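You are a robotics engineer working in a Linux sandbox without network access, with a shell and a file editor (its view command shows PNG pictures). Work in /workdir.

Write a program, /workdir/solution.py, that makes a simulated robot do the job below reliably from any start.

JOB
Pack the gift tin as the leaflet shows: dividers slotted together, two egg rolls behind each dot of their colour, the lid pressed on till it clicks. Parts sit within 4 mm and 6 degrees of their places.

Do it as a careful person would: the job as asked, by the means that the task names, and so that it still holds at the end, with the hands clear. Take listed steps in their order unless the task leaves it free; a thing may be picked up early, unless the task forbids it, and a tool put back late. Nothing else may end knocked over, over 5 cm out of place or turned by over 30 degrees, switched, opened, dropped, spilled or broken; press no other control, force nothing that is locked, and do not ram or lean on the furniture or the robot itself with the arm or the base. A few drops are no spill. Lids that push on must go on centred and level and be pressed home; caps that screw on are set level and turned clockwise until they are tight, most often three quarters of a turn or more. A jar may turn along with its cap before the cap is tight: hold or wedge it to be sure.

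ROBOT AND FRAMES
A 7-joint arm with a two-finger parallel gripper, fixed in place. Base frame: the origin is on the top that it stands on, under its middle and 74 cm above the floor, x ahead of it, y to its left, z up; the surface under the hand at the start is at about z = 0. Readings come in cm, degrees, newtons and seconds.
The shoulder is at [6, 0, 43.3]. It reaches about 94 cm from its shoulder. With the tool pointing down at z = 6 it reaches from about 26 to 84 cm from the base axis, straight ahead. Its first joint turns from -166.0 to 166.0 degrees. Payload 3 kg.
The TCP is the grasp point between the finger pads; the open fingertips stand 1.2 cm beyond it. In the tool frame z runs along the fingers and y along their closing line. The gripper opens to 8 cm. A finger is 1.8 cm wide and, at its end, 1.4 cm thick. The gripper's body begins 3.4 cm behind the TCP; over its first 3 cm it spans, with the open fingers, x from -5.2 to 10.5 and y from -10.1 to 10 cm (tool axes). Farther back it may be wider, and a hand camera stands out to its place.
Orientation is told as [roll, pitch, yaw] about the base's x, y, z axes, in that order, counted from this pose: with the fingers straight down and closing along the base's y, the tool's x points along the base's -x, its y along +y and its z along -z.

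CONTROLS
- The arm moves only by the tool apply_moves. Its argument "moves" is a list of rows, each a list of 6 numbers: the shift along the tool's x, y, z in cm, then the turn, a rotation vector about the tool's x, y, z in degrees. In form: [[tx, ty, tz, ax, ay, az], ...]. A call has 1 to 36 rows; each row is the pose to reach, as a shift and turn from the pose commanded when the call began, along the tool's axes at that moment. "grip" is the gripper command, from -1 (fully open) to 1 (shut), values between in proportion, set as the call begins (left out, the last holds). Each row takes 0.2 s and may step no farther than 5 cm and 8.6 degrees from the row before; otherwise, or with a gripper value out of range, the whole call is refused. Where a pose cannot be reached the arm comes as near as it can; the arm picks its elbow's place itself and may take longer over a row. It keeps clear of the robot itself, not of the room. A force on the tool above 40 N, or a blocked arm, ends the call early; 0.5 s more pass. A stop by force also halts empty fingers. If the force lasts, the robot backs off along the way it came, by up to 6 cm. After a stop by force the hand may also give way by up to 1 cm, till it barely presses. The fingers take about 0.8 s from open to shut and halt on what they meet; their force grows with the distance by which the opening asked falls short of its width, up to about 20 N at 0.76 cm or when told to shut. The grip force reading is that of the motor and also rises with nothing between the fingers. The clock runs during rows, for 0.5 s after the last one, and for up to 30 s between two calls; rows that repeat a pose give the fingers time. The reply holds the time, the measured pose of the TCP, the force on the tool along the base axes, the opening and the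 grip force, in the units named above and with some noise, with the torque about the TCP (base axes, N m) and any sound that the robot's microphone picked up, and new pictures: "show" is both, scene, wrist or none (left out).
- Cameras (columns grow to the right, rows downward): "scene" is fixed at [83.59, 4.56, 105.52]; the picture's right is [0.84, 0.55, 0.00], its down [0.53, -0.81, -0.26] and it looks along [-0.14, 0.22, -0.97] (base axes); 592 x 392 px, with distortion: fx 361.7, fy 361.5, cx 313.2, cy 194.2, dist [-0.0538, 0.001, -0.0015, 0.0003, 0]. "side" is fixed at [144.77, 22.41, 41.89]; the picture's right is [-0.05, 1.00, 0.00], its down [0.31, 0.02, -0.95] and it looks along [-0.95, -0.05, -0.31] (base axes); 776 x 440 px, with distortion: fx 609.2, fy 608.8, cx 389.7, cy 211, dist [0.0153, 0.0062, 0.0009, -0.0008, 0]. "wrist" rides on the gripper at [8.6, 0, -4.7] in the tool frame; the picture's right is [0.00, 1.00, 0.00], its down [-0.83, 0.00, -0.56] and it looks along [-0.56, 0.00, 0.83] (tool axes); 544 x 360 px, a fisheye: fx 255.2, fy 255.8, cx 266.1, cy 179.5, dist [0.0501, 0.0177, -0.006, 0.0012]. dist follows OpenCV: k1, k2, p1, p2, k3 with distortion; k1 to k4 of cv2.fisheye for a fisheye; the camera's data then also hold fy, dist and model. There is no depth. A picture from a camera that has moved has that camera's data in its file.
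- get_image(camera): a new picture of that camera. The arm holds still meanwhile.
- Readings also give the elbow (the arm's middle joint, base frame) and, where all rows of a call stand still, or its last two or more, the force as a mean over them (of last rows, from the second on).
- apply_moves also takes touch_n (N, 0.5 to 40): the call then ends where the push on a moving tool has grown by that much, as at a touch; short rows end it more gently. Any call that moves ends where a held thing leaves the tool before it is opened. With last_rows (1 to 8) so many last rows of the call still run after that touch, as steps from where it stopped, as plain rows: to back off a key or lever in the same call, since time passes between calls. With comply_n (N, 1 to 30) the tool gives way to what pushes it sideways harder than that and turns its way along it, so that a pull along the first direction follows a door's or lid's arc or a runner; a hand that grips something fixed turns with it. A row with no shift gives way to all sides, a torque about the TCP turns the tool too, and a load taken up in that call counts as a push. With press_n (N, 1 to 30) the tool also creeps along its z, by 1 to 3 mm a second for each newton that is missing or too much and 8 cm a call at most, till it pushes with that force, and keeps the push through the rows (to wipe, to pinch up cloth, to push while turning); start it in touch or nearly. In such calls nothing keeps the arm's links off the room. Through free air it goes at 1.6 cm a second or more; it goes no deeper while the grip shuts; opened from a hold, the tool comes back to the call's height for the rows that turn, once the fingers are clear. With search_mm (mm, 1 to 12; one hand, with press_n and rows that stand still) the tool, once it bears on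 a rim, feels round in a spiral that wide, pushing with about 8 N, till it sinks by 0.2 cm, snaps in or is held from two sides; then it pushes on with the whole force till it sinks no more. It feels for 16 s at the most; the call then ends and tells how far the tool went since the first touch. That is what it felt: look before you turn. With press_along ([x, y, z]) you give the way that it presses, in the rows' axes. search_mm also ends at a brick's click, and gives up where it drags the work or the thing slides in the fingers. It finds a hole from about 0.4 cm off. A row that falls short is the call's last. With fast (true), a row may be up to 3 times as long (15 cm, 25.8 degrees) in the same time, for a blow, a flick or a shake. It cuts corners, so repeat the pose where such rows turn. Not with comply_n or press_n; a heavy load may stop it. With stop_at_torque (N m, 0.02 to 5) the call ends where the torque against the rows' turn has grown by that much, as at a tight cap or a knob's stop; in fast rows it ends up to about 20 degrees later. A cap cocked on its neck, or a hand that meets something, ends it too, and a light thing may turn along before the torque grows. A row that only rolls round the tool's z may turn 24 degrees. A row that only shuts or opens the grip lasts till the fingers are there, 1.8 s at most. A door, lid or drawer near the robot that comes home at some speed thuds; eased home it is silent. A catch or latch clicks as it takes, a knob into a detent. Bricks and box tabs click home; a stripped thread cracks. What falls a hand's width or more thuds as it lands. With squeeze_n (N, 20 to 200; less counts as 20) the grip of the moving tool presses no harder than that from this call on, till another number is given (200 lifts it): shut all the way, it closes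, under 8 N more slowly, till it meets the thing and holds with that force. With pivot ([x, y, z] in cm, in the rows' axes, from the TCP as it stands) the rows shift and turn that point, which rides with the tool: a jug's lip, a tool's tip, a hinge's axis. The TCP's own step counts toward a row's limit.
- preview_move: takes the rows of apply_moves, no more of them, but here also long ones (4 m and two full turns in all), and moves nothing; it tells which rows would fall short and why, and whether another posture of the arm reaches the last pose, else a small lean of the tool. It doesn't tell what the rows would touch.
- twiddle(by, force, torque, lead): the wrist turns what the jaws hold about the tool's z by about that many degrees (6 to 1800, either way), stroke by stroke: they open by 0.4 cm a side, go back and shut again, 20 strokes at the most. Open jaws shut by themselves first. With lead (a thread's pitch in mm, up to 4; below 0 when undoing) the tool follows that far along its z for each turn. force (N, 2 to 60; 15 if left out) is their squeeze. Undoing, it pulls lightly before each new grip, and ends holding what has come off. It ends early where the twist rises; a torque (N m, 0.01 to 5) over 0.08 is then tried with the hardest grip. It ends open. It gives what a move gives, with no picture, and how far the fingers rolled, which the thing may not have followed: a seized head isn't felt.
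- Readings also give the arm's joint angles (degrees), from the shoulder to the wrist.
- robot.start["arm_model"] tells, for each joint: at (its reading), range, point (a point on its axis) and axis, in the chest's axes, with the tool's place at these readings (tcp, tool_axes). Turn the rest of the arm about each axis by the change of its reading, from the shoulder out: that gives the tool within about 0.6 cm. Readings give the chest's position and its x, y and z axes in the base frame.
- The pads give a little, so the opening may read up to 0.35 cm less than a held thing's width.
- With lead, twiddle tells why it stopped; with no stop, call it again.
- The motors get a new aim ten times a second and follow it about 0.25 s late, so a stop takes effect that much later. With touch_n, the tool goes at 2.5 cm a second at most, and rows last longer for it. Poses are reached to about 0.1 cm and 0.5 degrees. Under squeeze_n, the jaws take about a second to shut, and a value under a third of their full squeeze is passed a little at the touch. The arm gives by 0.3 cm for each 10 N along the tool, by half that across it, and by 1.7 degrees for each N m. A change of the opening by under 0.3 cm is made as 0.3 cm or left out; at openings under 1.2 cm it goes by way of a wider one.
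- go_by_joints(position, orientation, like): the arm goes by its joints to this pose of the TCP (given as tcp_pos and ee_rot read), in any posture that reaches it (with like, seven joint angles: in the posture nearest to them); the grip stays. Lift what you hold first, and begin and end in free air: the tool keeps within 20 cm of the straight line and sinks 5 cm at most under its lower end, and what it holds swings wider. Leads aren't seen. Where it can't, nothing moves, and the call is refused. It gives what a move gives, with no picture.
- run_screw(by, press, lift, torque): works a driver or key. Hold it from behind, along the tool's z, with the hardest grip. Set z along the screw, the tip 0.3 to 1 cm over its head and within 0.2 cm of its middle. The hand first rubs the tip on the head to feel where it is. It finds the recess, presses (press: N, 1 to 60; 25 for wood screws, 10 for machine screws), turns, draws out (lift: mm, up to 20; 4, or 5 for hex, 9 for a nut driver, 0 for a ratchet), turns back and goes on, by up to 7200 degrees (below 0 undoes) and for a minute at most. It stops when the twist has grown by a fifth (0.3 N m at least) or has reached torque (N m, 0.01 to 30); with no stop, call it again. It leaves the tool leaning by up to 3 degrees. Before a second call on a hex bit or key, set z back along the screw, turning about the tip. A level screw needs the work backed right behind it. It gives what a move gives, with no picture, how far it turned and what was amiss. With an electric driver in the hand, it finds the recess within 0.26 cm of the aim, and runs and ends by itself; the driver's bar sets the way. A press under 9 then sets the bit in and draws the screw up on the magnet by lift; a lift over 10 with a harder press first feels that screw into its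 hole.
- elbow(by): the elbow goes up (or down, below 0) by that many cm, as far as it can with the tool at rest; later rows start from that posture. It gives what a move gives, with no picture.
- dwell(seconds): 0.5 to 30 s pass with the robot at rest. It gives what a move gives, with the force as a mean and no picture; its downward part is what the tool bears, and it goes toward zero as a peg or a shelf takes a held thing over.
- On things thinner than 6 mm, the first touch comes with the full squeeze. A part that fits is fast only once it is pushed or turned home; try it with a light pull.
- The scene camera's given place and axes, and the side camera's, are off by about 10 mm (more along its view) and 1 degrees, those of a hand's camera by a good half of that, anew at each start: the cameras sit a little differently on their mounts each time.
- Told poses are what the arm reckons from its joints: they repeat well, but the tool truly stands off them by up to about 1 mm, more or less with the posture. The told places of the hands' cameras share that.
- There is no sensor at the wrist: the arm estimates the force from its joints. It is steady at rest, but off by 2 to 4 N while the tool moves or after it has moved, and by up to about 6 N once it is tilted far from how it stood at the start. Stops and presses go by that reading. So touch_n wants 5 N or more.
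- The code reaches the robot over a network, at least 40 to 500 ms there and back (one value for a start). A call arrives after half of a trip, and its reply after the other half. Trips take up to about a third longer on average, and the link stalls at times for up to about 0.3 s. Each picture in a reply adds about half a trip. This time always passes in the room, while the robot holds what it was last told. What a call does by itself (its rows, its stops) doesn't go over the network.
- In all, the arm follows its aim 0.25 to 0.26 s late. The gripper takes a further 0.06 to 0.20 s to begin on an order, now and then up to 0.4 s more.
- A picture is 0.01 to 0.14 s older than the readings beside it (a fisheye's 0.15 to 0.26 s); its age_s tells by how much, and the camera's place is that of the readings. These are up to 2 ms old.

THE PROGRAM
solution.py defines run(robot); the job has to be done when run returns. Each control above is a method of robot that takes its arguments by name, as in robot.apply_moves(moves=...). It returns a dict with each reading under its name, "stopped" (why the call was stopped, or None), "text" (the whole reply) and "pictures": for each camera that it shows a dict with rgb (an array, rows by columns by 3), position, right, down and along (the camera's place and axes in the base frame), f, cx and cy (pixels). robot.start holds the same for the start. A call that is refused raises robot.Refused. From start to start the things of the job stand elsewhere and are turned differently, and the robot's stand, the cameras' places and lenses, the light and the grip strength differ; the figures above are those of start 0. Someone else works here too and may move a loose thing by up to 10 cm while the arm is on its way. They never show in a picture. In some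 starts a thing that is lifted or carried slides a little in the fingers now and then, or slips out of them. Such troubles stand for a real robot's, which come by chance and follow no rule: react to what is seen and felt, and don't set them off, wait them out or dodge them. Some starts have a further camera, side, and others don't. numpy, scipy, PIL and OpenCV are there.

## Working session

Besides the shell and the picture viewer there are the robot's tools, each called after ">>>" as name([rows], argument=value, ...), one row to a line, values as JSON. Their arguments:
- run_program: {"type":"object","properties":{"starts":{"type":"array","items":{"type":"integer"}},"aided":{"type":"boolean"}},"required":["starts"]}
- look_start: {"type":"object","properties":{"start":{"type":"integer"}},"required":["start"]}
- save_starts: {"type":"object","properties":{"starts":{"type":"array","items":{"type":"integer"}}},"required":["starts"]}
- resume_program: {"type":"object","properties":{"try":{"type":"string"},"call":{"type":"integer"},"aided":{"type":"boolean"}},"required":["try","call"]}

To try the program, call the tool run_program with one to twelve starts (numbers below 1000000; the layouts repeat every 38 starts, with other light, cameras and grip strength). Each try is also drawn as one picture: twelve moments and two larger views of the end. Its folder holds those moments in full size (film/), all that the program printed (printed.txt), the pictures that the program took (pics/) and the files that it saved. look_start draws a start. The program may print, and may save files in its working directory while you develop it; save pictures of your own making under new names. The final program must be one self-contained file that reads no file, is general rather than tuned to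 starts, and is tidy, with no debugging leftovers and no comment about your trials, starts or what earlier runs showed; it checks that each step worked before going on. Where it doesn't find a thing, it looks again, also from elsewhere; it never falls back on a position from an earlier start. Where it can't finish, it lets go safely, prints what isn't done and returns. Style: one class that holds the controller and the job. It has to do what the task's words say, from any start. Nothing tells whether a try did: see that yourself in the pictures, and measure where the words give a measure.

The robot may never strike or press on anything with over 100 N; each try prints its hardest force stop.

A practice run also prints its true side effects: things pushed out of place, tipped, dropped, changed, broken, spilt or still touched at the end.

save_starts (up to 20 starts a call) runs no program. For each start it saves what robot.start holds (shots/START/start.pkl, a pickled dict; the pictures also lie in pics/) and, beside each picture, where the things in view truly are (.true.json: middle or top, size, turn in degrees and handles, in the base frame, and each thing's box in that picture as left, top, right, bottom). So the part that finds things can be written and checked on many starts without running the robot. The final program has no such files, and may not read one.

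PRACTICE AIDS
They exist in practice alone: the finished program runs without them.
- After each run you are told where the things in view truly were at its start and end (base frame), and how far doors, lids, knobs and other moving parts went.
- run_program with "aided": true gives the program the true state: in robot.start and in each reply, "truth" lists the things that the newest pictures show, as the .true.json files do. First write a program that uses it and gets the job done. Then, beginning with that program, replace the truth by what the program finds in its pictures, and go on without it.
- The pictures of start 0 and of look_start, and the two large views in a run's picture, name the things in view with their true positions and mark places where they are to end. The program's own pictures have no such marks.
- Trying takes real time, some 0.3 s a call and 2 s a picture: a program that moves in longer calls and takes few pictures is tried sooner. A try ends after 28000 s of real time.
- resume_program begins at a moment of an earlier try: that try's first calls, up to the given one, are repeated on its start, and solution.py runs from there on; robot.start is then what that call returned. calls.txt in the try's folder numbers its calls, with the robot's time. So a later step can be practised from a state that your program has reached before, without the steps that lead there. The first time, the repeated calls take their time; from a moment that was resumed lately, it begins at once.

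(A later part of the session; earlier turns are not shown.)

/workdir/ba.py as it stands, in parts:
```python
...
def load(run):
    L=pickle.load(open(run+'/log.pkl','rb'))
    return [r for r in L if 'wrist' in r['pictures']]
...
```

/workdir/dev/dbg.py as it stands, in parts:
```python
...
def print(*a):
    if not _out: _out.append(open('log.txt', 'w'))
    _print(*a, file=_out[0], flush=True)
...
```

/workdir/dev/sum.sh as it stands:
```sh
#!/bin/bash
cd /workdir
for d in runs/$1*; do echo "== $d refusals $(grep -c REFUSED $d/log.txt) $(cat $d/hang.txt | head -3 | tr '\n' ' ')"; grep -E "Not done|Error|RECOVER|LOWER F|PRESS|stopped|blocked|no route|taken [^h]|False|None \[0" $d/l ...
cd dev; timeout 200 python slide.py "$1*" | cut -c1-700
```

>>> run_program(starts=[58,61,63,66,68,70,71,72,74,77,79,81], aided=true)

```text
start 58: the program ran to its end; ended at 914 s after 558 calls; force stops 0; side effects: none; picture: runs/033_start58/film.png
truly, at the start (base frame, cm): long divider middle [22.9, 60.8, 5.1], turned -56.0 degrees; short divider middle [12.3, 61.2, 5.1], turned 34.0 degrees; short divider middle [14.6, 57.8, 5.1], turned 34.0 degrees; short divider middle [17.0, 54.3, 5.1], turned 34.0 degrees; short divider middle [19.3, 50.8, 5.1], turned 34.0 degrees; plain egg roll middle [40.9, 9.3, 5.1], turned -174.0 degrees; plain egg roll middle [35.0, 13.3, 5.1], turned -127.0 degrees; cocoa egg roll middle [36.5, -0.4, 5.1], turned -80.0 degrees; cocoa egg roll middle [39.9, 18.5, 5.1], turned -33.0 degrees; green tea egg roll middle [34.5, 17.9, 5.1], turned 14.0 degrees; green tea egg roll middle [41.4, 4.7, 5.1], turned 61.0 degrees; strawberry egg roll middle [35.5, 8.7, 5.1], turned 108.0 degrees; strawberry egg roll middle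 [41.8, 0.2, 5.1], turned 155.0 degrees; black sesame egg roll middle [40.4, 13.9, 5.1], turned -158.0 degrees; black sesame egg roll middle [36.0, 4.2, 5.1], turned -111.0 degrees; gift tin lid middle [37.8, 52.2, 2.2], turned -64.0 degrees
truly, at the end (base frame, cm): long divider middle [26.8, 37.0, 5.4], turned -90.0 degrees; short divider middle [26.8, 41.0, 5.4], turned 0.0 degrees; short divider middle [26.8, 38.3, 5.4], turned 0.0 degrees; short divider middle [26.8, 35.7, 5.4], turned 0.0 degrees; short divider middle [26.8, 33.0, 5.4], turned -1.0 degrees; plain egg roll middle [28.1, 42.3, 5.8], turned -150.0 degrees; plain egg roll middle [25.5, 42.3, 5.8], turned -43.0 degrees; cocoa egg roll middle [25.5, 39.6, 5.8], turned -11.0 degrees; cocoa egg roll middle [28.2, 39.6, 5.8], turned -10.0 degrees; green tea egg roll middle [25.4, 36.9, 5.8], turned 38.0 degrees; green tea egg roll middle [28.1, 36.9, 5.8], turned 86.0 degrees; strawberry egg roll middle [25.5, 34.4, 5.8], turned 131.0 degrees; strawberry egg roll middle [28.1, 34.2, 5.8], turned -166.0 degrees; black sesame egg roll middle [28.1, 31.6, 5.8], turned -135.0 degrees; black sesame egg roll middle [25.5, 31.6, 5.8], turned -90.0 degrees; gift tin lid middle [26.8, 37.0, 8.4], turned -90.0 degrees

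start 61: the program ran to its end; ended at 818 s after 584 calls; force stops 0; side effects: none; picture: runs/033_start61/film.png
truly, at the start (base frame, cm): long divider middle [29.4, 18.0, 5.1], turned -35.0 degrees; short divider middle [19.4, 14.6, 5.1], turned 55.0 degrees; short divider middle [22.8, 12.2, 5.1], turned 55.0 degrees; short divider middle [26.3, 9.8, 5.1], turned 55.0 degrees; short divider middle [29.7, 7.4, 5.1], turned 55.0 degrees; plain egg roll middle [73.2, 30.1, 5.1], turned -76.0 degrees; plain egg roll middle [70.0, 23.8, 5.1], turned -29.0 degrees; cocoa egg roll middle [83.4, 27.0, 5.1], turned 18.0 degrees; cocoa egg roll middle [64.3, 28.0, 5.1], turned 65.0 degrees; green tea egg roll middle [65.5, 22.7, 5.1], turned 112.0 degrees; green tea egg roll middle [77.7, 31.2, 5.1], turned 159.0 degrees; strawberry egg roll middle [74.5, 24.9, 5.1], turned -154.0 degrees; strawberry egg roll middle [82.1, 32.3, 5.1], turned -107.0 degrees; black sesame egg roll middle [68.7, 29.0, 5.1], turned -60.0 degrees; black sesame egg roll middle [78.9, 25.9, 5.1], turned -13.0 degrees; gift tin lid middle [26.4, 33.6, 2.2], turned 3.0 degrees
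truly, at the end (base frame, cm): long divider middle [48.1, 21.8, 5.4], turned 0.0 degrees; short divider middle [52.0, 21.8, 5.4], turned 91.0 degrees; short divider middle [49.4, 21.8, 5.4], turned 90.0 degrees; short divider middle [46.8, 21.9, 5.4], turned 90.0 degrees; short divider middle [44.0, 21.9, 5.4], turned 90.0 degrees; plain egg roll middle [42.7, 20.6, 5.8], turned 1.0 degrees; plain egg roll middle [42.8, 23.1, 5.8], turned 32.0 degrees; cocoa egg roll middle [45.4, 23.1, 5.8], turned -70.0 degrees; cocoa egg roll middle [45.4, 20.5, 5.8], turned 96.0 degrees; green tea egg roll middle [48.0, 23.1, 5.8], turned 143.0 degrees; green tea egg roll middle [48.0, 20.5, 5.8], turned 100.0 degrees; strawberry egg roll middle [50.7, 23.1, 5.8], turned -93.0 degrees; strawberry egg roll middle [50.7, 20.5, 5.8], turned 135.0 degrees; black sesame egg roll middle [53.4, 20.6, 5.8], turned -29.0 degrees; black sesame egg roll middle [53.4, 23.2, 5.8], turned 47.0 degrees; gift tin lid middle [48.0, 21.9, 8.5], turned 0.0 degrees

start 63: the program ran to its end; ended at 871 s after 571 calls; force stops 0; side effects: none; picture: runs/033_start63/film.png
truly, at the start (base frame, cm): long divider middle [24.7, 25.7, 5.1], turned 5.0 degrees; short divider middle [19.2, 16.6, 5.1], turned 95.0 degrees; short divider middle [23.4, 17.0, 5.1], turned 95.0 degrees; short divider middle [27.6, 17.4, 5.1], turned 95.0 degrees; short divider middle [31.8, 17.8, 5.1], turned 95.0 degrees; plain egg roll middle [76.8, 19.5, 5.1], turned -100.0 degrees; plain egg roll middle [71.4, 15.0, 5.1], turned -53.0 degrees; cocoa egg roll middle [85.0, 12.6, 5.1], turned -6.0 degrees; cocoa egg roll middle [67.7, 21.1, 5.1], turned 41.0 degrees; green tea egg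 roll middle [66.8, 15.7, 5.1], turned 88.0 degrees; green tea egg roll middle [81.3, 18.7, 5.1], turned 135.0 degrees; strawberry egg roll middle [75.9, 14.2, 5.1], turned -178.0 degrees; strawberry egg roll middle [85.9, 18.0, 5.1], turned -131.0 degrees; black sesame egg roll middle [72.3, 20.3, 5.1], turned -84.0 degrees; black sesame egg roll middle [80.4, 13.4, 5.1], turned -37.0 degrees; gift tin lid middle [25.0, 43.2, 2.2], turned 5.0 degrees
truly, at the end (base frame, cm): long divider middle [48.2, 21.9, 5.4], turned 0.0 degrees; short divider middle [52.1, 21.9, 5.4], turned 90.0 degrees; short divider middle [49.4, 21.9, 5.4], turned 90.0 degrees; short divider middle [46.8, 21.9, 5.4], turned 90.0 degrees; short divider middle [44.2, 21.9, 5.4], turned 90.0 degrees; plain egg roll middle [42.7, 23.1, 5.8], turned -15.0 degrees; plain egg roll middle [42.7, 20.4, 5.8], turned -91.0 degrees; cocoa egg roll middle [45.4, 20.5, 5.8], turned -72.0 degrees; cocoa egg roll middle [45.4, 23.1, 5.8], turned 21.0 degrees; green tea egg roll middle [48.0, 20.6, 5.8], turned 83.0 degrees; green tea egg roll middle [48.0, 23.2, 5.8], turned 101.0 degrees; strawberry egg roll middle [50.7, 20.6, 5.8], turned 165.0 degrees; strawberry egg roll middle [50.7, 23.2, 5.8], turned 134.0 degrees; black sesame egg roll middle [53.4, 23.2, 5.8], turned -44.0 degrees; black sesame egg roll middle [53.3, 20.6, 5.8], turned 33.0 degrees; gift tin lid middle [48.1, 21.9, 8.4], turned 0.0 degrees

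start 66: the program ran to its end; ended at 959 s after 586 calls; force stops 1, the hardest at 40 N; side effects: none; picture: runs/033_start66/film.png
truly, at the start (base frame, cm): long divider middle [21.8, 28.8, 5.1], turned 12.0 degrees; short divider middle [17.4, 19.2, 5.1], turned 102.0 degrees; short divider middle [21.5, 20.0, 5.1], turned 102.0 degrees; short divider middle [25.6, 20.9, 5.1], turned 102.0 degrees; short divider middle [29.7, 21.7, 5.1], turned 102.0 degrees; plain egg roll middle [73.5, 33.8, 5.1], turned -110.0 degrees; plain egg roll middle [67.3, 30.4, 5.1], turned -63.0 degrees; cocoa egg roll middle [80.2, 25.6, 5.1], turned -16.0 degrees; cocoa egg roll middle [64.8, 37.0, 5.1], turned 31.0 degrees; green tea egg roll middle [63.0, 32.0, 5.1], turned 78.0 degrees; green tea egg roll middle [77.8, 32.2, 5.1], turned 125.0 degrees; strawberry egg roll middle [71.6, 28.8, 5.1], turned 172.0 degrees; strawberry egg roll middle [82.1, 30.6, 5.1], turned -141.0 degrees; black sesame egg roll middle [69.2, 35.4, 5.1], turned -94.0 degrees; black sesame egg roll middle [75.9, 27.2, 5.1], turned -47.0 degrees; gift tin lid middle [19.9, 43.6, 2.2], turned -15.0 degrees
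truly, at the end (base frame, cm): long divider middle [43.0, 26.8, 5.4], turned 0.0 degrees; short divider middle [47.0, 26.8, 5.4], turned 90.0 degrees; short divider middle [44.3, 26.8, 5.4], turned 89.0 degrees; short divider middle [41.7, 26.9, 5.4], turned 90.0 degrees; short divider middle [39.0, 26.8, 5.4], turned 89.0 degrees; plain egg roll middle [37.8, 28.1, 5.8], turned -16.0 degrees; plain egg roll middle [37.8, 25.3, 5.8], turned 1.0 degrees; cocoa egg roll middle [40.4, 25.4, 5.8], turned -85.0 degrees; cocoa egg roll middle [40.5, 27.9, 5.8], turned 5.0 degrees; green tea egg roll middle [43.0, 25.5, 5.8], turned 39.0 degrees; green tea egg roll middle [43.0, 28.1, 5.8], turned 70.0 degrees; strawberry egg roll middle [45.7, 25.5, 5.8], turned -123.0 degrees; strawberry egg roll middle [45.7, 28.0, 5.8], turned 120.0 degrees; black sesame egg roll middle [48.4, 28.0, 5.8], turned -45.0 degrees; black sesame egg roll middle [48.3, 25.3, 5.8], turned -87.0 degrees; gift tin lid middle [43.0, 26.8, 8.5], turned -1.0 degrees

start 68: the program ran to its end; ended at 914 s after 581 calls; force stops 0; side effects: none; picture: runs/033_start68/film.png
truly, at the start (base frame, cm): long divider middle [24.5, 17.3, 5.1], turned -5.0 degrees; short divider middle [17.4, 9.4, 5.1], turned 85.0 degrees; short divider middle [21.6, 9.0, 5.1], turned 85.0 degrees; short divider middle [25.8, 8.6, 5.1], turned 85.0 degrees; short divider middle [30.0, 8.2, 5.1], turned 85.0 degrees; plain egg roll middle [75.0, 23.0, 5.1], turned -123.0 degrees; plain egg roll middle [68.2, 21.0, 5.1], turned -76.0 degrees; cocoa egg roll middle [79.8, 13.4, 5.1], turned -29.0 degrees; cocoa egg roll middle [67.3, 28.0, 5.1], turned 18.0 degrees; green tea egg roll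 middle [64.4, 23.5, 5.1], turned 65.0 degrees; green tea egg roll middle [78.9, 20.5, 5.1], turned 112.0 degrees; strawberry egg roll middle [72.1, 18.5, 5.1], turned 159.0 degrees; strawberry egg roll middle [82.7, 17.9, 5.1], turned -154.0 degrees; black sesame egg roll middle [71.2, 25.5, 5.1], turned -107.0 degrees; black sesame egg roll middle [75.9, 15.9, 5.1], turned -60.0 degrees; gift tin lid middle [20.3, 31.6, 2.2], turned -33.0 degrees
truly, at the end (base frame, cm): long divider middle [48.0, 21.7, 5.4], turned 0.0 degrees; short divider middle [52.0, 21.7, 5.4], turned 91.0 degrees; short divider middle [49.3, 21.7, 5.4], turned 90.0 degrees; short divider middle [46.7, 21.8, 5.4], turned 90.0 degrees; short divider middle [44.1, 21.8, 5.4], turned 90.0 degrees; plain egg roll middle [42.8, 23.0, 5.8], turned -165.0 degrees; plain egg roll middle [42.8, 20.5, 5.8], turned -28.0 degrees; cocoa egg roll middle [45.4, 20.4, 5.8], turned -56.0 degrees; cocoa egg roll middle [45.4, 23.1, 5.8], turned 66.0 degrees; green tea egg roll middle [48.1, 20.4, 5.8], turned 98.0 degrees; green tea egg roll middle [48.0, 23.0, 5.8], turned -170.0 degrees; strawberry egg roll middle [50.7, 20.4, 5.8], turned 132.0 degrees; strawberry egg roll middle [50.7, 23.1, 5.8], turned 164.0 degrees; black sesame egg roll middle [53.4, 23.0, 5.8], turned -134.0 degrees; black sesame egg roll middle [53.3, 20.4, 5.8], turned -87.0 degrees; gift tin lid middle [48.0, 21.8, 8.4], turned 0.0 degrees

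start 70: the program ran to its end; ended at 789 s after 525 calls; force stops 0; side effects: none; picture: runs/033_start70/film.png
truly, at the start (base frame, cm): long divider middle [27.6, 29.1, 5.1], turned 7.0 degrees; short divider middle [22.4, 19.9, 5.1], turned 97.0 degrees; short divider middle [26.6, 20.4, 5.1], turned 97.0 degrees; short divider middle [30.8, 20.9, 5.1], turned 97.0 degrees; short divider middle [34.9, 21.4, 5.1], turned 97.0 degrees; plain egg roll middle [79.3, 24.8, 5.1], turned -91.0 degrees; plain egg roll middle [74.6, 19.4, 5.1], turned -44.0 degrees; cocoa egg roll middle [88.4, 19.3, 5.1], turned 3.0 degrees; cocoa egg roll middle [70.1, 24.9, 5.1], turned 50.0 degrees; green tea egg roll middle [70.0, 19.5, 5.1], turned 97.0 degrees; green tea egg roll middle [83.9, 24.7, 5.1], turned 144.0 degrees; strawberry egg roll middle [79.2, 19.4, 5.1], turned -169.0 degrees; strawberry egg roll middle [88.5, 24.7, 5.1], turned -122.0 degrees; black sesame egg roll middle [74.7, 24.8, 5.1], turned -75.0 degrees; black sesame egg roll middle [83.8, 19.3, 5.1], turned -28.0 degrees; gift tin lid middle [30.2, 41.0, 2.2], turned -17.0 degrees
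truly, at the end (base frame, cm): long divider middle [53.1, 26.8, 5.4], turned 0.0 degrees; short divider middle [57.0, 26.9, 5.4], turned 90.0 degrees; short divider middle [54.4, 26.9, 5.4], turned 90.0 degrees; short divider middle [51.8, 26.8, 5.4], turned 90.0 degrees; short divider middle [49.1, 26.8, 5.4], turned 90.0 degrees; plain egg roll middle [47.8, 25.5, 5.8], turned -15.0 degrees; plain egg roll middle [47.8, 28.1, 5.8], turned 17.0 degrees; cocoa egg roll middle [50.4, 28.1, 5.8], turned -101.0 degrees; cocoa egg roll middle [50.4, 25.5, 5.8], turned 96.0 degrees; green tea egg roll middle [53.1, 28.1, 5.8], turned 84.0 degrees; green tea egg roll middle [53.1, 25.5, 5.8], turned 55.0 degrees; strawberry egg roll middle [55.7, 28.1, 5.8], turned 163.0 degrees; strawberry egg roll middle [55.6, 25.5, 5.8], turned 120.0 degrees; black sesame egg roll middle [58.4, 25.4, 5.8], turned -105.0 degrees; black sesame egg roll middle [58.3, 28.1, 5.8], turned -58.0 degrees; gift tin lid middle [53.1, 26.8, 8.5], turned 0.0 degrees

start 71: the program ran to its end; ended at 903 s after 582 calls; force stops 0; side effects: none; picture: runs/033_start71/film.png
truly, at the start (base frame, cm): long divider middle [25.6, 27.6, 5.1], turned 18.0 degrees; short divider middle [22.2, 17.6, 5.1], turned 108.0 degrees; short divider middle [26.2, 18.9, 5.1], turned 108.0 degrees; short divider middle [30.2, 20.2, 5.1], turned 108.0 degrees; short divider middle [34.2, 21.4, 5.1], turned 108.0 degrees; plain egg roll middle [65.9, 15.5, 5.1], turned -102.0 degrees; plain egg roll middle [60.3, 11.1, 5.1], turned -55.0 degrees; cocoa egg roll middle [73.8, 8.3, 5.1], turned -8.0 degrees; cocoa egg roll middle [56.9, 17.4, 5.1], turned 39.0 degrees; green tea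 egg roll middle [55.8, 12.1, 5.1], turned 86.0 degrees; green tea egg roll middle [70.4, 14.5, 5.1], turned 133.0 degrees; strawberry egg roll middle [64.8, 10.2, 5.1], turned -180.0 degrees; strawberry egg roll middle [74.9, 13.6, 5.1], turned -133.0 degrees; black sesame egg roll middle [61.4, 16.4, 5.1], turned -86.0 degrees; black sesame egg roll middle [69.3, 9.2, 5.1], turned -39.0 degrees; gift tin lid middle [24.6, 37.1, 2.2], turned -4.0 degrees
truly, at the end (base frame, cm): long divider middle [53.1, 26.9, 5.4], turned 0.0 degrees; short divider middle [57.0, 26.9, 5.4], turned -90.0 degrees; short divider middle [54.4, 26.9, 5.4], turned 90.0 degrees; short divider middle [51.7, 26.9, 5.4], turned 90.0 degrees; short divider middle [49.1, 26.8, 5.4], turned 90.0 degrees; plain egg roll middle [47.9, 28.2, 5.8], turned -60.0 degrees; plain egg roll middle [47.8, 25.6, 5.8], turned -44.0 degrees; cocoa egg roll middle [50.3, 25.7, 5.8], turned 46.0 degrees; cocoa egg roll middle [50.4, 28.1, 5.8], turned 49.0 degrees; green tea egg roll middle [53.0, 25.6, 5.8], turned 113.0 degrees; green tea egg roll middle [53.0, 28.2, 5.8], turned 131.0 degrees; strawberry egg roll middle [55.8, 25.6, 5.8], turned -150.0 degrees; strawberry egg roll middle [55.7, 28.1, 5.8], turned -136.0 degrees; black sesame egg roll middle [58.3, 28.1, 5.8], turned -74.0 degrees; black sesame egg roll middle [58.4, 25.5, 5.8], turned -12.0 degrees; gift tin lid middle [53.1, 26.9, 8.4], turned 0.0 degrees

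start 72: the program ran to its end; ended at 803 s after 579 calls; force stops 0; side effects: none; picture: runs/033_start72/film.png
truly, at the start (base frame, cm): long divider middle [35.8, 1.5, 5.1], turned -52.0 degrees; short divider middle [25.2, 1.2, 5.1], turned 38.0 degrees; short divider middle [27.8, -2.1, 5.1], turned 38.0 degrees; short divider middle [30.4, -5.4, 5.1], turned 38.0 degrees; short divider middle [33.0, -8.7, 5.1], turned 38.0 degrees; plain egg roll middle [57.5, -40.7, 5.1], turned -142.0 degrees; plain egg roll middle [50.4, -40.4, 5.1], turned -95.0 degrees; cocoa egg roll middle [58.9, -51.2, 5.1], turned -48.0 degrees; cocoa egg roll middle [51.8, -33.4, 5.1], turned -1.0 degrees; green tea egg roll middle [47.5, -36.7, 5.1], turned 46.0 degrees; green tea egg roll middle [60.3, -44.3, 5.1], turned 93.0 degrees; strawberry egg roll middle [53.2, -44.0, 5.1], turned 140.0 degrees; strawberry egg roll middle [63.1, -47.9, 5.1], turned -173.0 degrees; black sesame egg roll middle [54.6, -37.0, 5.1], turned -126.0 degrees; black sesame egg roll middle [56.0, -47.6, 5.1], turned -79.0 degrees; gift tin lid middle [39.9, 9.4, 2.2], turned -39.0 degrees
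truly, at the end (base frame, cm): long divider middle [49.4, -18.6, 5.4], turned -45.0 degrees; short divider middle [52.2, -21.4, 5.4], turned 45.0 degrees; short divider middle [50.3, -19.5, 5.4], turned 45.0 degrees; short divider middle [48.5, -17.7, 5.4], turned 45.0 degrees; short divider middle [46.6, -15.8, 5.4], turned 45.0 degrees; plain egg roll middle [46.6, -14.0, 5.8], turned -75.0 degrees; plain egg roll middle [44.7, -15.8, 5.8], turned -44.0 degrees; cocoa egg roll middle [46.6, -17.7, 5.8], turned -60.0 degrees; cocoa egg roll middle [48.4, -15.8, 5.8], turned 36.0 degrees; green tea egg roll middle [48.5, -19.5, 5.8], turned 68.0 degrees; green tea egg roll middle [50.3, -17.6, 5.8], turned 160.0 degrees; strawberry egg roll middle [50.4, -21.4, 5.8], turned 177.0 degrees; strawberry egg roll middle [52.2, -19.5, 5.8], turned 164.0 degrees; black sesame egg roll middle [54.0, -21.4, 5.8], turned -105.0 degrees; black sesame egg roll middle [52.2, -23.3, 5.8], turned -27.0 degrees; gift tin lid middle [49.4, -18.6, 8.4], turned -45.0 degrees

start 74: the program ran to its end; ended at 896 s after 543 calls; force stops 0; side effects: none; picture: runs/033_start74/film.png
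truly, at the start (base frame, cm): long divider middle [28.0, 62.7, 5.1], turned -72.0 degrees; short divider middle [18.0, 66.1, 5.1], turned 18.0 degrees; short divider middle [19.2, 62.2, 5.1], turned 18.0 degrees; short divider middle [20.5, 58.2, 5.1], turned 18.0 degrees; short divider middle [21.8, 54.2, 5.1], turned 18.0 degrees; plain egg roll middle [36.6, 6.2, 5.1], turned 166.0 degrees; plain egg roll middle [32.5, 12.0, 5.1], turned -147.0 degrees; cocoa egg roll middle [29.2, -1.4, 5.1], turned -100.0 degrees; cocoa egg roll middle [38.9, 15.1, 5.1], turned -53.0 degrees; green tea egg roll middle [33.6, 16.4, 5.1], turned -6.0 degrees; green tea egg roll middle [35.5, 1.7, 5.1], turned 41.0 degrees; strawberry egg roll middle [31.4, 7.5, 5.1], turned 88.0 degrees; strawberry egg roll middle [34.4, -2.7, 5.1], turned 135.0 degrees; black sesame egg roll middle [37.7, 10.6, 5.1], turned -178.0 degrees; black sesame egg roll middle [30.3, 3.0, 5.1], turned -131.0 degrees; gift tin lid middle [42.5, 53.6, 2.2], turned -87.0 degrees
truly, at the end (base frame, cm): long divider middle [26.7, 37.0, 5.4], turned -90.0 degrees; short divider middle [26.7, 41.0, 5.4], turned 0.0 degrees; short divider middle [26.7, 38.3, 5.4], turned 0.0 degrees; short divider middle [26.7, 35.7, 5.4], turned 0.0 degrees; short divider middle [26.8, 33.0, 5.4], turned 0.0 degrees; plain egg roll middle [28.1, 42.3, 5.8], turned -180.0 degrees; plain egg roll middle [25.4, 42.3, 5.8], turned -103.0 degrees; cocoa egg roll middle [25.5, 39.7, 5.8], turned -11.0 degrees; cocoa egg roll middle [28.1, 39.7, 5.8], turned -24.0 degrees; green tea egg roll middle [25.5, 37.0, 5.8], turned 8.0 degrees; green tea egg roll middle [28.1, 37.0, 5.8], turned 85.0 degrees; strawberry egg roll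 middle [25.5, 34.3, 5.8], turned 72.0 degrees; strawberry egg roll middle [28.1, 34.4, 5.8], turned -180.0 degrees; black sesame egg roll middle [28.1, 31.7, 5.8], turned -135.0 degrees; black sesame egg roll middle [25.4, 31.7, 5.8], turned -88.0 degrees; gift tin lid middle [26.7, 37.0, 8.5], turned -90.0 degrees

start 77: the program ran to its end; ended at 961 s after 653 calls; force stops 0; side effects: none; picture: runs/033_start77/film.png
truly, at the start (base frame, cm): long divider middle [21.5, 26.0, 5.1], turned 22.0 degrees; short divider middle [18.7, 15.8, 5.1], turned 112.0 degrees; short divider middle [22.7, 17.4, 5.1], turned 112.0 degrees; short divider middle [26.6, 18.9, 5.1], turned 112.0 degrees; short divider middle [30.5, 20.4, 5.1], turned 112.0 degrees; plain egg roll middle [74.1, 24.1, 5.1], turned -77.0 degrees; plain egg roll middle [70.9, 17.8, 5.1], turned -30.0 degrees; cocoa egg roll middle [84.3, 21.0, 5.1], turned 17.0 degrees; cocoa egg roll middle [65.2, 22.0, 5.1], turned 64.0 degrees; green tea egg roll middle [66.4, 16.7, 5.1], turned 111.0 degrees; green tea egg roll middle [78.6, 25.2, 5.1], turned 158.0 degrees; strawberry egg roll middle [75.4, 18.8, 5.1], turned -155.0 degrees; strawberry egg roll middle [83.1, 26.2, 5.1], turned -108.0 degrees; black sesame egg roll middle [69.7, 23.1, 5.1], turned -61.0 degrees; black sesame egg roll middle [79.9, 19.9, 5.1], turned -14.0 degrees; gift tin lid middle [27.5, 36.1, 2.2], turned 0.0 degrees
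truly, at the end (base frame, cm): long divider middle [48.0, 21.8, 5.4], turned 0.0 degrees; short divider middle [52.0, 21.8, 5.4], turned 90.0 degrees; short divider middle [49.4, 21.8, 5.4], turned 90.0 degrees; short divider middle [46.7, 21.8, 5.4], turned 90.0 degrees; short divider middle [44.1, 21.8, 5.4], turned 90.0 degrees; plain egg roll middle [42.8, 20.5, 5.8], turned -120.0 degrees; plain egg roll middle [42.7, 23.1, 5.8], turned 30.0 degrees; cocoa egg roll middle [45.3, 23.1, 5.8], turned -57.0 degrees; cocoa egg roll middle [45.4, 20.5, 5.8], turned 97.0 degrees; green tea egg roll middle [48.0, 23.1, 5.8], turned 143.0 degrees; green tea egg roll middle [48.0, 20.7, 5.8], turned -135.0 degrees; strawberry egg roll middle [50.7, 23.1, 5.8], turned -168.0 degrees; strawberry egg roll middle [50.7, 20.4, 5.8], turned 150.0 degrees; black sesame egg roll middle [53.3, 20.5, 5.8], turned -29.0 degrees; black sesame egg roll middle [53.3, 23.1, 5.8], turned -43.0 degrees; gift tin lid middle [27.5, 35.8, 2.2], turned -1.0 degrees

start 79: the program ran to its end; ended at 785 s after 531 calls; force stops 0; side effects: none; picture: runs/033_start79/film.png
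truly, at the start (base frame, cm): long divider middle [36.0, 21.6, 5.1], turned -32.0 degrees; short divider middle [26.1, 17.7, 5.1], turned 58.0 degrees; short divider middle [29.7, 15.5, 5.1], turned 58.0 degrees; short divider middle [33.3, 13.3, 5.1], turned 58.0 degrees; short divider middle [36.8, 11.1, 5.1], turned 58.0 degrees; plain egg roll middle [80.0, 28.4, 5.1], turned -106.0 degrees; plain egg roll middle [74.2, 24.5, 5.1], turned -59.0 degrees; cocoa egg roll middle [87.5, 20.8, 5.1], turned -12.0 degrees; cocoa egg roll middle [71.2, 30.9, 5.1], turned 35.0 degrees; green tea egg roll middle [69.7, 25.7, 5.1], turned 82.0 degrees; green tea egg roll middle [84.5, 27.2, 5.1], turned 129.0 degrees; strawberry egg roll middle [78.6, 23.2, 5.1], turned 176.0 degrees; strawberry egg roll middle [88.9, 26.0, 5.1], turned -137.0 degrees; black sesame egg roll middle [75.6, 29.7, 5.1], turned -90.0 degrees; black sesame egg roll middle [83.0, 22.0, 5.1], turned -43.0 degrees; gift tin lid middle [31.2, 41.5, 2.2], turned 8.0 degrees
truly, at the end (base frame, cm): long divider middle [53.1, 26.8, 5.4], turned 0.0 degrees; short divider middle [57.0, 26.8, 5.4], turned 90.0 degrees; short divider middle [54.4, 26.8, 5.4], turned 90.0 degrees; short divider middle [51.7, 26.8, 5.4], turned 90.0 degrees; short divider middle [49.1, 26.8, 5.4], turned 91.0 degrees; plain egg roll middle [47.8, 28.2, 5.8], turned -150.0 degrees; plain egg roll middle [47.8, 25.6, 5.8], turned 2.0 degrees; cocoa egg roll middle [50.4, 25.5, 5.8], turned -115.0 degrees; cocoa egg roll middle [50.4, 28.2, 5.8], turned 81.0 degrees; green tea egg roll middle [53.0, 25.5, 5.8], turned 128.0 degrees; green tea egg roll middle [53.0, 28.2, 5.8], turned 60.0 degrees; strawberry egg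 roll middle [55.7, 25.5, 5.8], turned -123.0 degrees; strawberry egg roll middle [55.7, 28.2, 5.8], turned 119.0 degrees; black sesame egg roll middle [58.4, 28.2, 5.8], turned -45.0 degrees; black sesame egg roll middle [58.3, 25.5, 5.8], turned -87.0 degrees; gift tin lid middle [53.0, 26.8, 8.4], turned 0.0 degrees

start 81: the program ran to its end; ended at 767 s after 557 calls; force stops 0; side effects: none; picture: runs/033_start81/film.png
truly, at the start (base frame, cm): long divider middle [24.7, 18.9, 5.1], turned 25.0 degrees; short divider middle [22.7, 8.5, 5.1], turned 115.0 degrees; short divider middle [26.4, 10.3, 5.1], turned 115.0 degrees; short divider middle [30.2, 12.1, 5.1], turned 115.0 degrees; short divider middle [34.0, 13.9, 5.1], turned 115.0 degrees; plain egg roll middle [73.9, 21.2, 5.1], turned -103.0 degrees; plain egg roll middle [68.2, 17.0, 5.1], turned -56.0 degrees; cocoa egg roll middle [81.7, 13.8, 5.1], turned -9.0 degrees; cocoa egg roll middle [65.0, 23.3, 5.1], turned 38.0 degrees; green tea egg roll middle [63.7, 18.0, 5.1], turned 85.0 degrees; green tea egg roll middle [78.4, 20.1, 5.1], turned 132.0 degrees; strawberry egg roll middle [72.7, 15.9, 5.1], turned 179.0 degrees; strawberry egg roll middle [82.9, 19.1, 5.1], turned -134.0 degrees; black sesame egg roll middle [69.4, 22.2, 5.1], turned -87.0 degrees; black sesame egg roll middle [77.2, 14.9, 5.1], turned -40.0 degrees; gift tin lid middle [22.4, 39.9, 2.2], turned 6.0 degrees
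truly, at the end (base frame, cm): long divider middle [48.1, 21.9, 5.4], turned 0.0 degrees; short divider middle [52.1, 21.9, 5.4], turned -90.0 degrees; short divider middle [49.4, 21.9, 5.4], turned -90.0 degrees; short divider middle [46.8, 21.9, 5.4], turned 89.0 degrees; short divider middle [44.1, 21.9, 5.4], turned -90.0 degrees; plain egg roll middle [42.8, 23.2, 5.8], turned -30.0 degrees; plain egg roll middle [42.8, 20.6, 5.8], turned 1.0 degrees; cocoa egg roll middle [45.5, 20.5, 5.8], turned 63.0 degrees; cocoa egg roll middle [45.4, 23.1, 5.8], turned 21.0 degrees; green tea egg roll middle [48.1, 20.5, 5.8], turned 68.0 degrees; green tea egg roll middle [48.1, 23.2, 5.8], turned -154.0 degrees; strawberry egg roll middle [50.7, 20.5, 5.8], turned 147.0 degrees; strawberry egg roll middle [50.7, 23.2, 5.8], turned 179.0 degrees; black sesame egg roll middle [53.3, 23.2, 5.8], turned -59.0 degrees; black sesame egg roll middle [53.3, 20.5, 5.8], turned -72.0 degrees; gift tin lid middle [48.1, 21.9, 8.4], turned 0.0 degrees
```

```bash
cd /workdir; dev/sum.sh 033 150 5 2>&1 | grep -v "^033_" | cut -c1-170; grep -n "TAKE lid" -B3 -A30 runs/033_start77/log.txt | cut -c1-200 | head -60; tail -3 runs/033_start77/log.txt; tail -14 runs/033_start66/log.txt | cut -c1-220
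```

```text
== runs/033_start58 refusals 0 
== runs/033_start61 refusals 0 
== runs/033_start63 refusals 0 
== runs/033_start66 refusals 13 
== runs/033_start68 refusals 5 
  #571 apply t895 [-0.01 -0.    0.23 -0.   -0.   -0.  ] p[47.98 21.77  9.3 ] F[-0.9  1.2  1. ] w5.88/19.3 stopped in row 2: the force on the tool chan
== runs/033_start70 refusals 0 
== runs/033_start71 refusals 11 
  #39 apply t86 [-0.79  0.01  2.55  0.   -0.    0.  ] p[52.99 26.79  8.68] F[-1.   0.1  1.1] w0.16/28.5 stopped in row 6: the force on the tool change
  #572 apply t883 [ 0.04 -0.02  0.29  0.   -0.   -0.  ] p[53.04 26.83  9.25] F[-0.5 -0.2  1. ] w5.88/17.1 stopped in row 2: the force on the tool chan
== runs/033_start72 refusals 0 
== runs/033_start74 refusals 0 
== runs/033_start77 refusals 0 
[#562 t816] taken None w 8.0 0.2 tilt -0 [0.04 0.   3.53] [ 82.  20. -18. 141.  -0.  32.  62.]
[#562 t816] RECOVER lid
[#574 t834] taken None w 8.0 0.0 tilt -0 [-0.02  0.    3.49] [ 82.  20. -19. 142.  -0.  32.  62.]
[#574 t834] RECOVER lid
[#587 t855] taken None w 8.0 0.1 tilt -0 [0.02 0.   3.47] [ 82.  20. -19. 142.  -0.  32.  62.]
== runs/033_start79 refusals 0 
== runs/033_start81 refusals 0 
122-[#548 t793] shows tin True [] c0.69 m0.04 [-0.3  0.1] true-belief [ 0.08  0.09 -0.01] dyaw 0.0 tilt 0(0.1)
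123-[#550 t796] track lid anew True [0.88] [-0.45  0.56  0.02  0.    0.    1.41]
124-[#550 t796] leaflet [0.52] [ 0.  0.  0. -0.  0.  0.]
125:[#550 t796] TAKE lid None [27.55 37.11  0.02]
126-[#554 t803] track lid  True [0.82, 0.05] [-0.02  0.01  0.03  0.    0.   -0.15]
127-[#562 t816] taken None w 8.0 0.2 tilt -0 [0.04 0.   3.53] [ 82.  20. -18. 141.  -0.  32.  62.]
128-[#562 t816] RECOVER lid
129-[#564 t818] track lid  True [0.96, 0.61] [-0.01 -0.18  0.    0.    0.    0.02]
130-[#564 t818] shows lid True [0.96]  true-belief [-0.02  0.07 -0.02] dyaw -0.3 tilt 0(0.0)
131:[#564 t818] TAKE lid None [27.52 36.94  0.05]
132-[#567 t823] track lid  True [0.81, 0.06] [-0.01  0.03 -0.    0.    0.   -0.  ]
133-[#574 t834] taken None w 8.0 0.0 tilt -0 [-0.02  0.    3.49] [ 82.  20. -19. 142.  -0.  32.  62.]
134-[#574 t834] RECOVER lid
135-[#576 t838] track lid  True [0.96, 0.6] [ 0.05 -0.17  0.    0.    0.   -0.23]
136-[#576 t838] shows lid True [0.96]  true-belief [-0.07  0.   -0.02] dyaw -0.0 tilt 0(0.0)
137:[#576 t838] TAKE lid None [27.57 36.8   0.05]
138-[#579 t842] track lid  True [0.8, 0.05] [-0.05  0.04  0.01  0.    0.   -0.01]
139-[#587 t855] taken None w 8.0 0.1 tilt -0 [0.02 0.   3.47] [ 82.  20. -19. 142.  -0.  32.  62.]
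140-[#587 t855] RECOVER lid
141-[#589 t858] track lid  True [0.95, 0.59] [-0.01 -0.28  0.    0.    0.   -0.03]
142-[#589 t858] shows lid True [0.95]  true-belief [-0.02  0.04 -0.04] dyaw -0.0 tilt 0(0.0)
143:[#589 t858] TAKE lid None [27.52 36.56  0.06]
144-[#592 t863] track lid  True [0.79, 0.05] [ 0.03  0.04 -0.    0.    0.   -0.01]
145-[#600 t875] taken None w 8.0 0.0 tilt -0 [-0.02  0.    3.5 ] [ 83.  19. -20. 142.  -0.  32.  62.]
146-[#600 t875] RECOVER lid
147-[#602 t878] track lid  True [0.94, 0.6] [-0.03 -0.24 -0.    0.    0.    0.03]
148-[#602 t878] shows lid True [0.94]  true-belief [-0.03  0.04 -0.03] dyaw -0.0 tilt 0(0.0)
149:[#602 t878] TAKE lid None [27.53 36.36  0.06]
150-[#605 t883] track lid  True [0.79, 0.05] [ 0.02  0.02 -0.01  0.    0.   -0.01]
151-[#612 t895] taken None w 7.97 0.0 tilt 0 [0.01 0.   3.51] [ 82.  19. -20. 143.  -0.  31.  62.]
152-[#612 t895] RECOVER lid
153-[#614 t898] track lid  True [0.93, 0.58] [-0.02 -0.16  0.    0.    0.   -0.05]
154-[#614 t898] shows lid True [0.93]  true-belief [-0.03  0.07 -0.03] dyaw 0.0 tilt 0(0.0)
155:[#614 t898] TAKE lid None [27.53 36.23  0.06]
156-[#617 t903] track lid  True [0.78, 0.03] [ 0.01  0.04 -0.    0.    0.    0.  ]
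157-[#624 t914] taken None w 7.94 0.1 tilt 0 [0.03 0.   3.48] [ 82.  19. -19. 143.  -0.  31.  62.]
158-[#624 t914] RECOVER lid
159-[#626 t918] track lid  True [0.91, 0.57] [ 0.01 -0.23 -0.    0.    0.   -0.11]
160-[#626 t918] shows lid True [0.91]  true-belief [-0.05  0.07 -0.03] dyaw 0.1 tilt 0(0.0)
161:[#626 t918] TAKE lid None [27.55 36.03  0.05]
162-[#629 t922] track lid  True [0.77, 0.02] [-0.    0.04  0.01  0.    0.   -0.  ]
163-[#636 t934] taken None w 7.94 0.1 tilt -0 [-0.02  0.    3.52] [ 82.  19. -20. 143.  -0.  31.  62.]
164-[#636 t934] RECOVER lid
165-[#638 t937] track lid  True [0.91, 0.57] [ 0.01 -0.14 -0.01  0.    0.    0.03]
166-[#638 t937] shows lid True [0.91]  true-belief [-0.06 -0.02 -0.02] dyaw 0.1 tilt 0(0.0)
167:[#638 t937] TAKE lid None [27.56 35.92  0.04]
168-[#641 t941] track lid  True [0.76, 0.04] [-0.02  0.01  0.03  0.    0.   -0.01]
169-[#650 t955] taken None w 8.0 0.1 tilt 12 [0.01 0.   3.51] [ 64.  20.  -5. 139.   7.  40.  53.]
170-[#650 t955] RECOVER lid
171-[#652 t958] track lid  True [0.89, 0.56] [ 0.01 -0.17 -0.03  0.    0.   -1.56]
172-[#652 t958] shows lid True [0.89]  true-belief [-0.05  0.03 -0.02] dyaw -0.3 tilt 0(0.0)
173-Not done, as a lid could not be seated. Still to be packed: lid.
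174-[#653 t961] END
[#652 t958] shows lid True [0.89]  true-belief [-0.05  0.03 -0.02] dyaw -0.3 tilt 0(0.0)
Not done, as a lid could not be seated. Still to be packed: lid.
[#653 t961] END
[#542 t871] lower true-belief [ 0.1  -0.12 -0.03] dyaw 0.0 tilt 0(0.2)
[#553 t888] shows tin True [] c0.60 m0.11 [-0.3 -0.1] true-belief [ 0.14 -0.12 -0.04] dyaw 0.0 tilt 0(0.2)
[#555 t893] track lid anew True [0.87] [-0.74 -0.54  0.04  0.    0.   -7.74]
[#555 t893] leaflet [0.83] [ 0.  0.  0.  0.  0. -0.]
[#555 t893] TAKE lid None [19.76 43.53  0.04]
[#559 t900] track lid  True [0.83, 0.53] [-0.13 -0.02 -0.02  0.    0.   -0.14]
[#566 t915] taken hand w 5.89 17.4 tilt 0 [0.03 0.   2.91] [ 94.  22. -17. 143.  23.  17.  71.]
[#570 t920] track tin  True [0.35] [-0.03  0.07 -0.01 -0.03 -0.02  0.11]
[#570 t920] in_hand [0.72, 0.36] [-0.09 -0.   -0.   -0.17  0.43  0.07] | before true-belief [ 0.15  0.02 -0.04] dyaw -0.2 tilt 0(0.3) | after true-belief [ 0.22  0.01 -0.03] dyaw -0.3 tilt 0(0.6)
  #577 apply t939 [0 0 0 0 0 0] p[42.93 26.9   9.16] F[ 0.7 -1.1 -0.8] w7.97/0.0  snap 
[#582 t949] track tin  True [0.78] [ 0.09 -0.04  0.13 -0.02  0.06 -0.43]
  #584 apply t956 [ 0.02 -0.03  5.15 -0.   -0.    0.  ] p[42.89 26.97 11.87] F[-0.9 -1.6  1.4] w0.00/0.1 stopped in row 22: the force on the tool changed by as much as was asked; the commanded po  
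[#585 t957] press True z 11.87 true-belief [ 0.2   0.02 -0.06] dyaw -0.6 tilt 0(0.2)
[#586 t959] END
```

```bash
cd /workdir; python - <<'EOF'
import pickle,numpy as np
np.set_printoptions(precision=2,suppress=True,linewidth=200)
def show(run,a,b):
    for r in pickle.load(open('runs/%s/trace.pkl'%run,'rb')):
        if a<=r['n']<=b:
            t=[x for x in r['truth'] if 'lid' in x['name']]
            print(r['n'],r['name'][:5],{k:v for k,v in r['args'].items() if k in('grip','squeeze_n','touch_n')},r['tcp_pos'],r['ee_rot'],r['force'],r['grip_width'],r['gripper_force'],(r['stopped'] or '')[:60],r.get('heard',''),t and (t[0]['centre'],t[0]['yaw'],t[0]['tilt']))
show('033_start77',555,562);show('033_start77',643,650); print(); show('033_start66',570,586); show('031_start39',556,566)
EOF
grep -n "TAKE lid" -A4 runs/031_start39/log.txt | cut -c1-150 | head -3; grep "taken hand w 5" runs/0[23]*/log.txt | awk '{print $1,$6,$7,$9,$10,$11,$12,$13}' | cut -c6-90
```

```text
555 apply {} [27.53, 37.15, 6.58] [-14.1, 0.0, 1.2] [0.3, 0.1, -0.3] 7.97 0.0   ([27.5, 37.1, 2.2], 1.0, 0)
556 apply {'touch_n': 8} [27.62, 37.13, 3.69] [-14.1, 0.0, 1.3] [0.8, 0.5, 1.7] 7.97 0.1   ([27.5, 37.1, 2.2], 1.0, 0)
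557 apply {} [27.52, 37.14, 3.56] [-14.1, 0.0, 1.3] [1.1, -0.3, 1.4] 7.97 0.1   ([27.5, 37.1, 2.2], 1.0, 0)
558 apply {} [27.62, 37.15, 3.68] [-14.0, 0.0, 1.3] [1.3, -0.1, 1.4] 7.97 0.1   ([27.5, 37.1, 2.2], 1.0, 0)
559 apply {'grip': 1, 'squeeze_n': 20} [27.61, 37.17, 3.67] [-14.1, 0.0, 1.3] [1.2, -0.2, 0.3] 6.23 19.8   ([27.5, 37.0, 2.2], 1.0, 0)
560 apply {} [27.61, 37.17, 3.67] [-14.1, 0.0, 1.2] [1.2, -0.3, 0.0] 6.23 19.6   ([27.5, 37.0, 2.2], 1.0, 0)
561 apply {'grip': -1.0} [27.62, 37.17, 3.67] [-14.1, 0.0, 1.3] [1.2, -0.2, 0.1] 8.0 0.0   ([27.5, 37.0, 2.2], 1.0, 0)
562 apply {} [27.58, 37.15, 15.12] [-14.1, 0.0, 1.3] [0.3, -0.4, -1.2] 8.0 0.2   ([27.5, 37.0, 2.2], 1.0, 0)
643 apply {'touch_n': 8} [27.49, 35.99, 3.7] [-14.2, 11.7, -2.0] [-0.2, -0.1, 1.2] 7.94 0.0   ([27.5, 35.9, 2.2], 1.0, 0)
644 apply {} [27.6, 36.02, 3.65] [-14.4, 11.7, -2.1] [-1.1, 0.2, 3.3] 7.94 0.0   ([27.5, 35.9, 2.2], 1.0, 0)
645 apply {} [27.6, 36.03, 3.64] [-14.5, 11.6, -2.1] [-1.0, 0.1, 4.5] 7.97 0.0   ([27.5, 35.9, 2.2], 1.0, 0)
646 apply {} [27.57, 35.98, 3.64] [-14.4, 11.6, -2.0] [0.4, 1.1, 4.3] 7.94 0.1   ([27.5, 35.9, 2.2], 1.0, 0)
647 apply {'grip': 1, 'squeeze_n': 20} [27.55, 36.01, 3.8] [-14.3, 11.6, -2.0] [-1.3, 0.6, 10.2] 6.23 19.8   ([27.5, 35.8, 2.2], -1.0, 0)
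648 apply {} [27.55, 36.01, 3.8] [-14.3, 11.6, -2.0] [-1.2, 0.6, 10.2] 6.23 20.1   ([27.5, 35.8, 2.2], -1.0, 0)
649 apply {'grip': -1.0} [27.55, 35.98, 3.79] [-14.3, 11.6, -2.0] [0.0, 0.1, 1.0] 8.0 0.1   ([27.5, 35.8, 2.2], -1.0, 0)
650 apply {} [27.5, 35.96, 15.03] [-14.3, 11.6, -2.0] [0.4, 0.1, 0.2] 8.0 0.1   ([27.5, 35.8, 2.2], -1.0, 0)

570 apply {} [42.75, 26.76, 15.46] [-0.2, 0.2, 0.1] [0.8, -0.4, -1.5] 5.89 17.4   ([42.8, 26.7, 14.7], 0.0, 0)
571 apply {} [42.91, 26.85, 14.02] [0.2, -0.5, -0.3] [-0.9, -1.2, -2.1] 5.89 17.4   ([43.0, 26.8, 13.2], -1.0, 1)
572 apply {} [42.86, 26.92, 13.93] [0.2, -0.5, -0.3] [-1.2, -1.4, -2.0] 5.89 17.4   ([43.0, 26.9, 13.1], -1.0, 1)
573 apply {'touch_n': 7} [42.88, 26.9, 11.05] [0.2, -0.5, -0.3] [0.8, -0.8, -1.4] 5.89 17.3   ([43.0, 26.8, 10.3], -1.0, 1)
574 apply {'touch_n': 7} [42.85, 26.82, 9.67] [0.2, -0.5, -0.3] [-0.6, -1.2, -2.5] 5.89 17.9   ([42.9, 26.7, 8.9], -1.0, 1)
575 apply {'touch_n': 7} [42.89, 26.87, 9.42] [0.2, -0.4, -0.3] [0.3, -1.3, -2.8] 5.89 18.0   ([43.0, 26.8, 8.6], -1.0, 1)
576 apply {'touch_n': 7} [42.92, 26.89, 9.27] [0.2, -0.2, -0.3] [0.6, -1.5, 1.7] 5.89 18.0   ([43.0, 26.8, 8.5], -1.0, 0)
577 apply {'grip': -1.0} [42.93, 26.9, 9.16] [0.2, -0.2, -0.4] [0.7, -1.1, -0.8] 7.97 0.0  snap ([43.0, 26.8, 8.5], -1.0, 0)
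578 apply {} [42.81, 26.87, 15.49] [0.2, -0.3, -0.3] [-0.2, -0.5, -2.1] 7.97 0.1   ([43.0, 26.8, 8.5], -1.0, 0)
579 apply {'grip': 1.0} [42.81, 26.88, 15.45] [0.2, -0.3, -0.3] [-0.1, -0.6, -2.0] 0.0 0.0   ([43.0, 26.8, 8.5], -1.0, 0)
580 go_by {} [42.66, 26.76, 17.83] [0.0, 0.0, 0.0] [-0.1, -0.4, -1.5] 0.0 0.0   ([43.0, 26.8, 8.5], -1.0, 0)
582 apply {} [42.67, 26.77, 17.82] [0.0, 0.1, 0.0] [-0.2, -0.4, -1.5] 0.0 0.0   ([43.0, 26.8, 8.5], -1.0, 0)
583 apply {} [42.78, 26.9, 15.77] [0.0, 0.1, 0.0] [-0.6, -0.8, -1.3] 0.0 0.2   ([43.0, 26.8, 8.5], -1.0, 0)
584 apply {'touch_n': 32} [42.89, 26.97, 11.87] [0.1, 0.1, 0.0] [-0.9, -1.6, 1.4] 0.0 0.1 stopped in row 22: the force on the tool changed by as much   ([43.0, 26.8, 8.5], -1.0, 0)
585 apply {} [42.68, 26.87, 17.73] [0.0, 0.1, 0.0] [0.3, -1.0, -1.6] 0.0 0.0   ([43.0, 26.8, 8.5], -1.0, 0)
586 apply {} [42.66, 26.81, 25.72] [0.0, 0.0, 0.0] [0.9, -1.6, -0.7] 0.0 0.0   ([43.0, 26.8, 8.5], -1.0, 0)
556 go_by {} [48.11, 21.89, 15.4] [-0.3, -0.1, 0.0] [-0.4, -1.2, 2.2] 5.87 19.2   ([48.1, 21.8, 14.6], 0.0, 0)
558 apply {} [48.15, 21.88, 15.41] [-0.3, -0.1, 0.0] [-0.5, -0.9, 2.2] 5.87 19.3   ([48.1, 21.8, 14.6], 0.0, 0)
559 apply {} [48.15, 21.94, 13.87] [-1.1, 0.6, 0.4] [0.1, -0.1, 0.7] 5.87 18.8   ([48.1, 21.9, 13.1], 0.0, 1)
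560 apply {} [48.1, 22.04, 13.96] [-0.4, 0.3, 0.4] [0.2, -0.1, 1.9] 5.87 18.8   ([48.1, 22.0, 13.1], 0.0, 0)
561 apply {} [48.21, 21.96, 13.94] [-0.4, 0.3, 0.4] [0.0, -0.4, 0.9] 5.87 18.7   ([48.1, 21.9, 13.1], 0.0, 0)
562 apply {} [48.21, 21.96, 13.94] [-0.4, 0.3, 0.4] [0.1, -0.5, 0.9] 5.87 18.8   ([48.1, 21.9, 13.1], 0.0, 0)
563 apply {'touch_n': 7} [48.14, 22.01, 11.03] [-0.4, 0.3, 0.4] [-0.2, -0.4, 1.7] 5.87 19.2   ([48.1, 21.9, 10.2], 0.0, 0)
564 apply {'touch_n': 7} [48.14, 21.95, 9.62] [-0.4, 0.3, 0.4] [1.2, -0.6, 0.5] 5.87 18.8   ([48.1, 21.9, 8.8], 0.0, 0)
565 apply {'touch_n': 7} [48.23, 21.97, 9.43] [-0.5, 0.3, 0.3] [-0.8, -1.5, 1.5] 5.87 19.4   ([48.1, 21.9, 8.6], 0.0, 0)
566 apply {'touch_n': 7} [48.21, 22.0, 9.31] [-0.4, 0.1, 0.1] [-0.8, -1.8, 3.2] 5.87 19.1 stopped in row 2: the force on the tool changed by as much a  ([48.1, 21.9, 8.5], 0.0, 0)
631:[#543 t875] TAKE lid None [27.6  36.14  0.04]
632-  #544 apply t879 [0 0 0 0 0 0] p[28.06 33.47 22.72] F[ 1.3 -0.9  2.8] w7.99/0.1   
633-  #545 go_by t882 [ 79.  18. -16. 150.  21.  13.  44.] p[27.59 36.15 14.46] F[ 0.  -0.4  2.6] w7.99/0.1   
023_start21/log.txt:[#511 5.87 17.6 0 [ 0.07 -0. 2.9
023_start3/log.txt:[#438 5.88 20.9 0 [-0.02 -0. 2.92] [
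026_start11/log.txt:[#527 5.86 20.3 12 [-3.47 -0. 2.93] [
027_start11/log.txt:[#537 5.86 18.3 12 [-3.5 -0. 2.9] [
027_start16/log.txt:[#548 5.88 21.5 -0 [ 0.03 -0. 2.92]
027_start30/log.txt:[#544 5.87 17.7 -0 [ 0.04 -0. 2.89]
027_start31/log.txt:[#570 5.88 19.5 0 [-0.03 0. 2.9 ]
028_start19/log.txt:[#506 5.88 17.4 0 [-0.05 -0. 2.93] [
028_start22/log.txt:[#552 5.88 18.2 -0 [ 0.01 -0. 2.94]
028_start27/log.txt:[#571 5.88 20.9 0 [ 0.02 -0. 2.85]
028_start37/log.txt:[#539 5.88 19.4 -0 [-0.01 0. 3.58] [
028_start6/log.txt:[#552 5.86 19.8 -0 [ 0.05 -0. 2.86]
028_start8/log.txt:[#535 5.88 18.8 0 [-0.01 0. 2.85] [
029_start12/log.txt:[#538 5.85 16.8 0 [0.04 0. 2.92] [
029_start13/log.txt:[#528 5.87 17.5 0 [ 0.02 -0. 2.84]
029_start14/log.txt:[#525 5.89 18.2 0 [-0.02 -0. 3.64] [
029_start24/log.txt:[#571 5.89 16.0 -0 [-0.02 0. 2.89] [
029_start26/log.txt:[#527 5.88 19.2 0 [0. 0. 3.61] [
029_start29/log.txt:[#545 5.86 18.2 0 [ 0. -0. 2.94]
029_start35/log.txt:[#512 5.85 19.9 0 [ 0.03 -0. 2.88]
029_start7/log.txt:[#534 5.89 18.0 0 [0.01 0. 2.89] [
031_start39/log.txt:[#554 5.87 18.9 -0 [0.01 0. 2.91] [
033_start58/log.txt:[#538 5.88 20.8 0 [ 0.03 -0. 2.94]
033_start61/log.txt:[#565 5.88 20.3 -0 [ 0.03 -0. 2.9
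033_start63/log.txt:[#552 5.89 18.4 0 [-0.03 -0. 2.94] [
033_start66/log.txt:[#566 5.89 17.4 0 [0.03 0. 2.91] [
033_start68/log.txt:[#559 5.88 19.6 0 [ 0.02 -0. 2.98]
033_start70/log.txt:[#505 5.87 16.6 -0 [-0. 0. 2.93] [
033_start71/log.txt:[#560 5.88 17.0 0 [-0.03 0. 2.94] [
033_start72/log.txt:[#557 5.88 19.8 -0 [3.47 0. 2.91] [
033_start79/log.txt:[#512 5.88 19.4 0 [ 0.02 -0. 2.94]
033_start81/log.txt:[#535 5.87 17.7 -0 [-0. 0. 2.93] [
```

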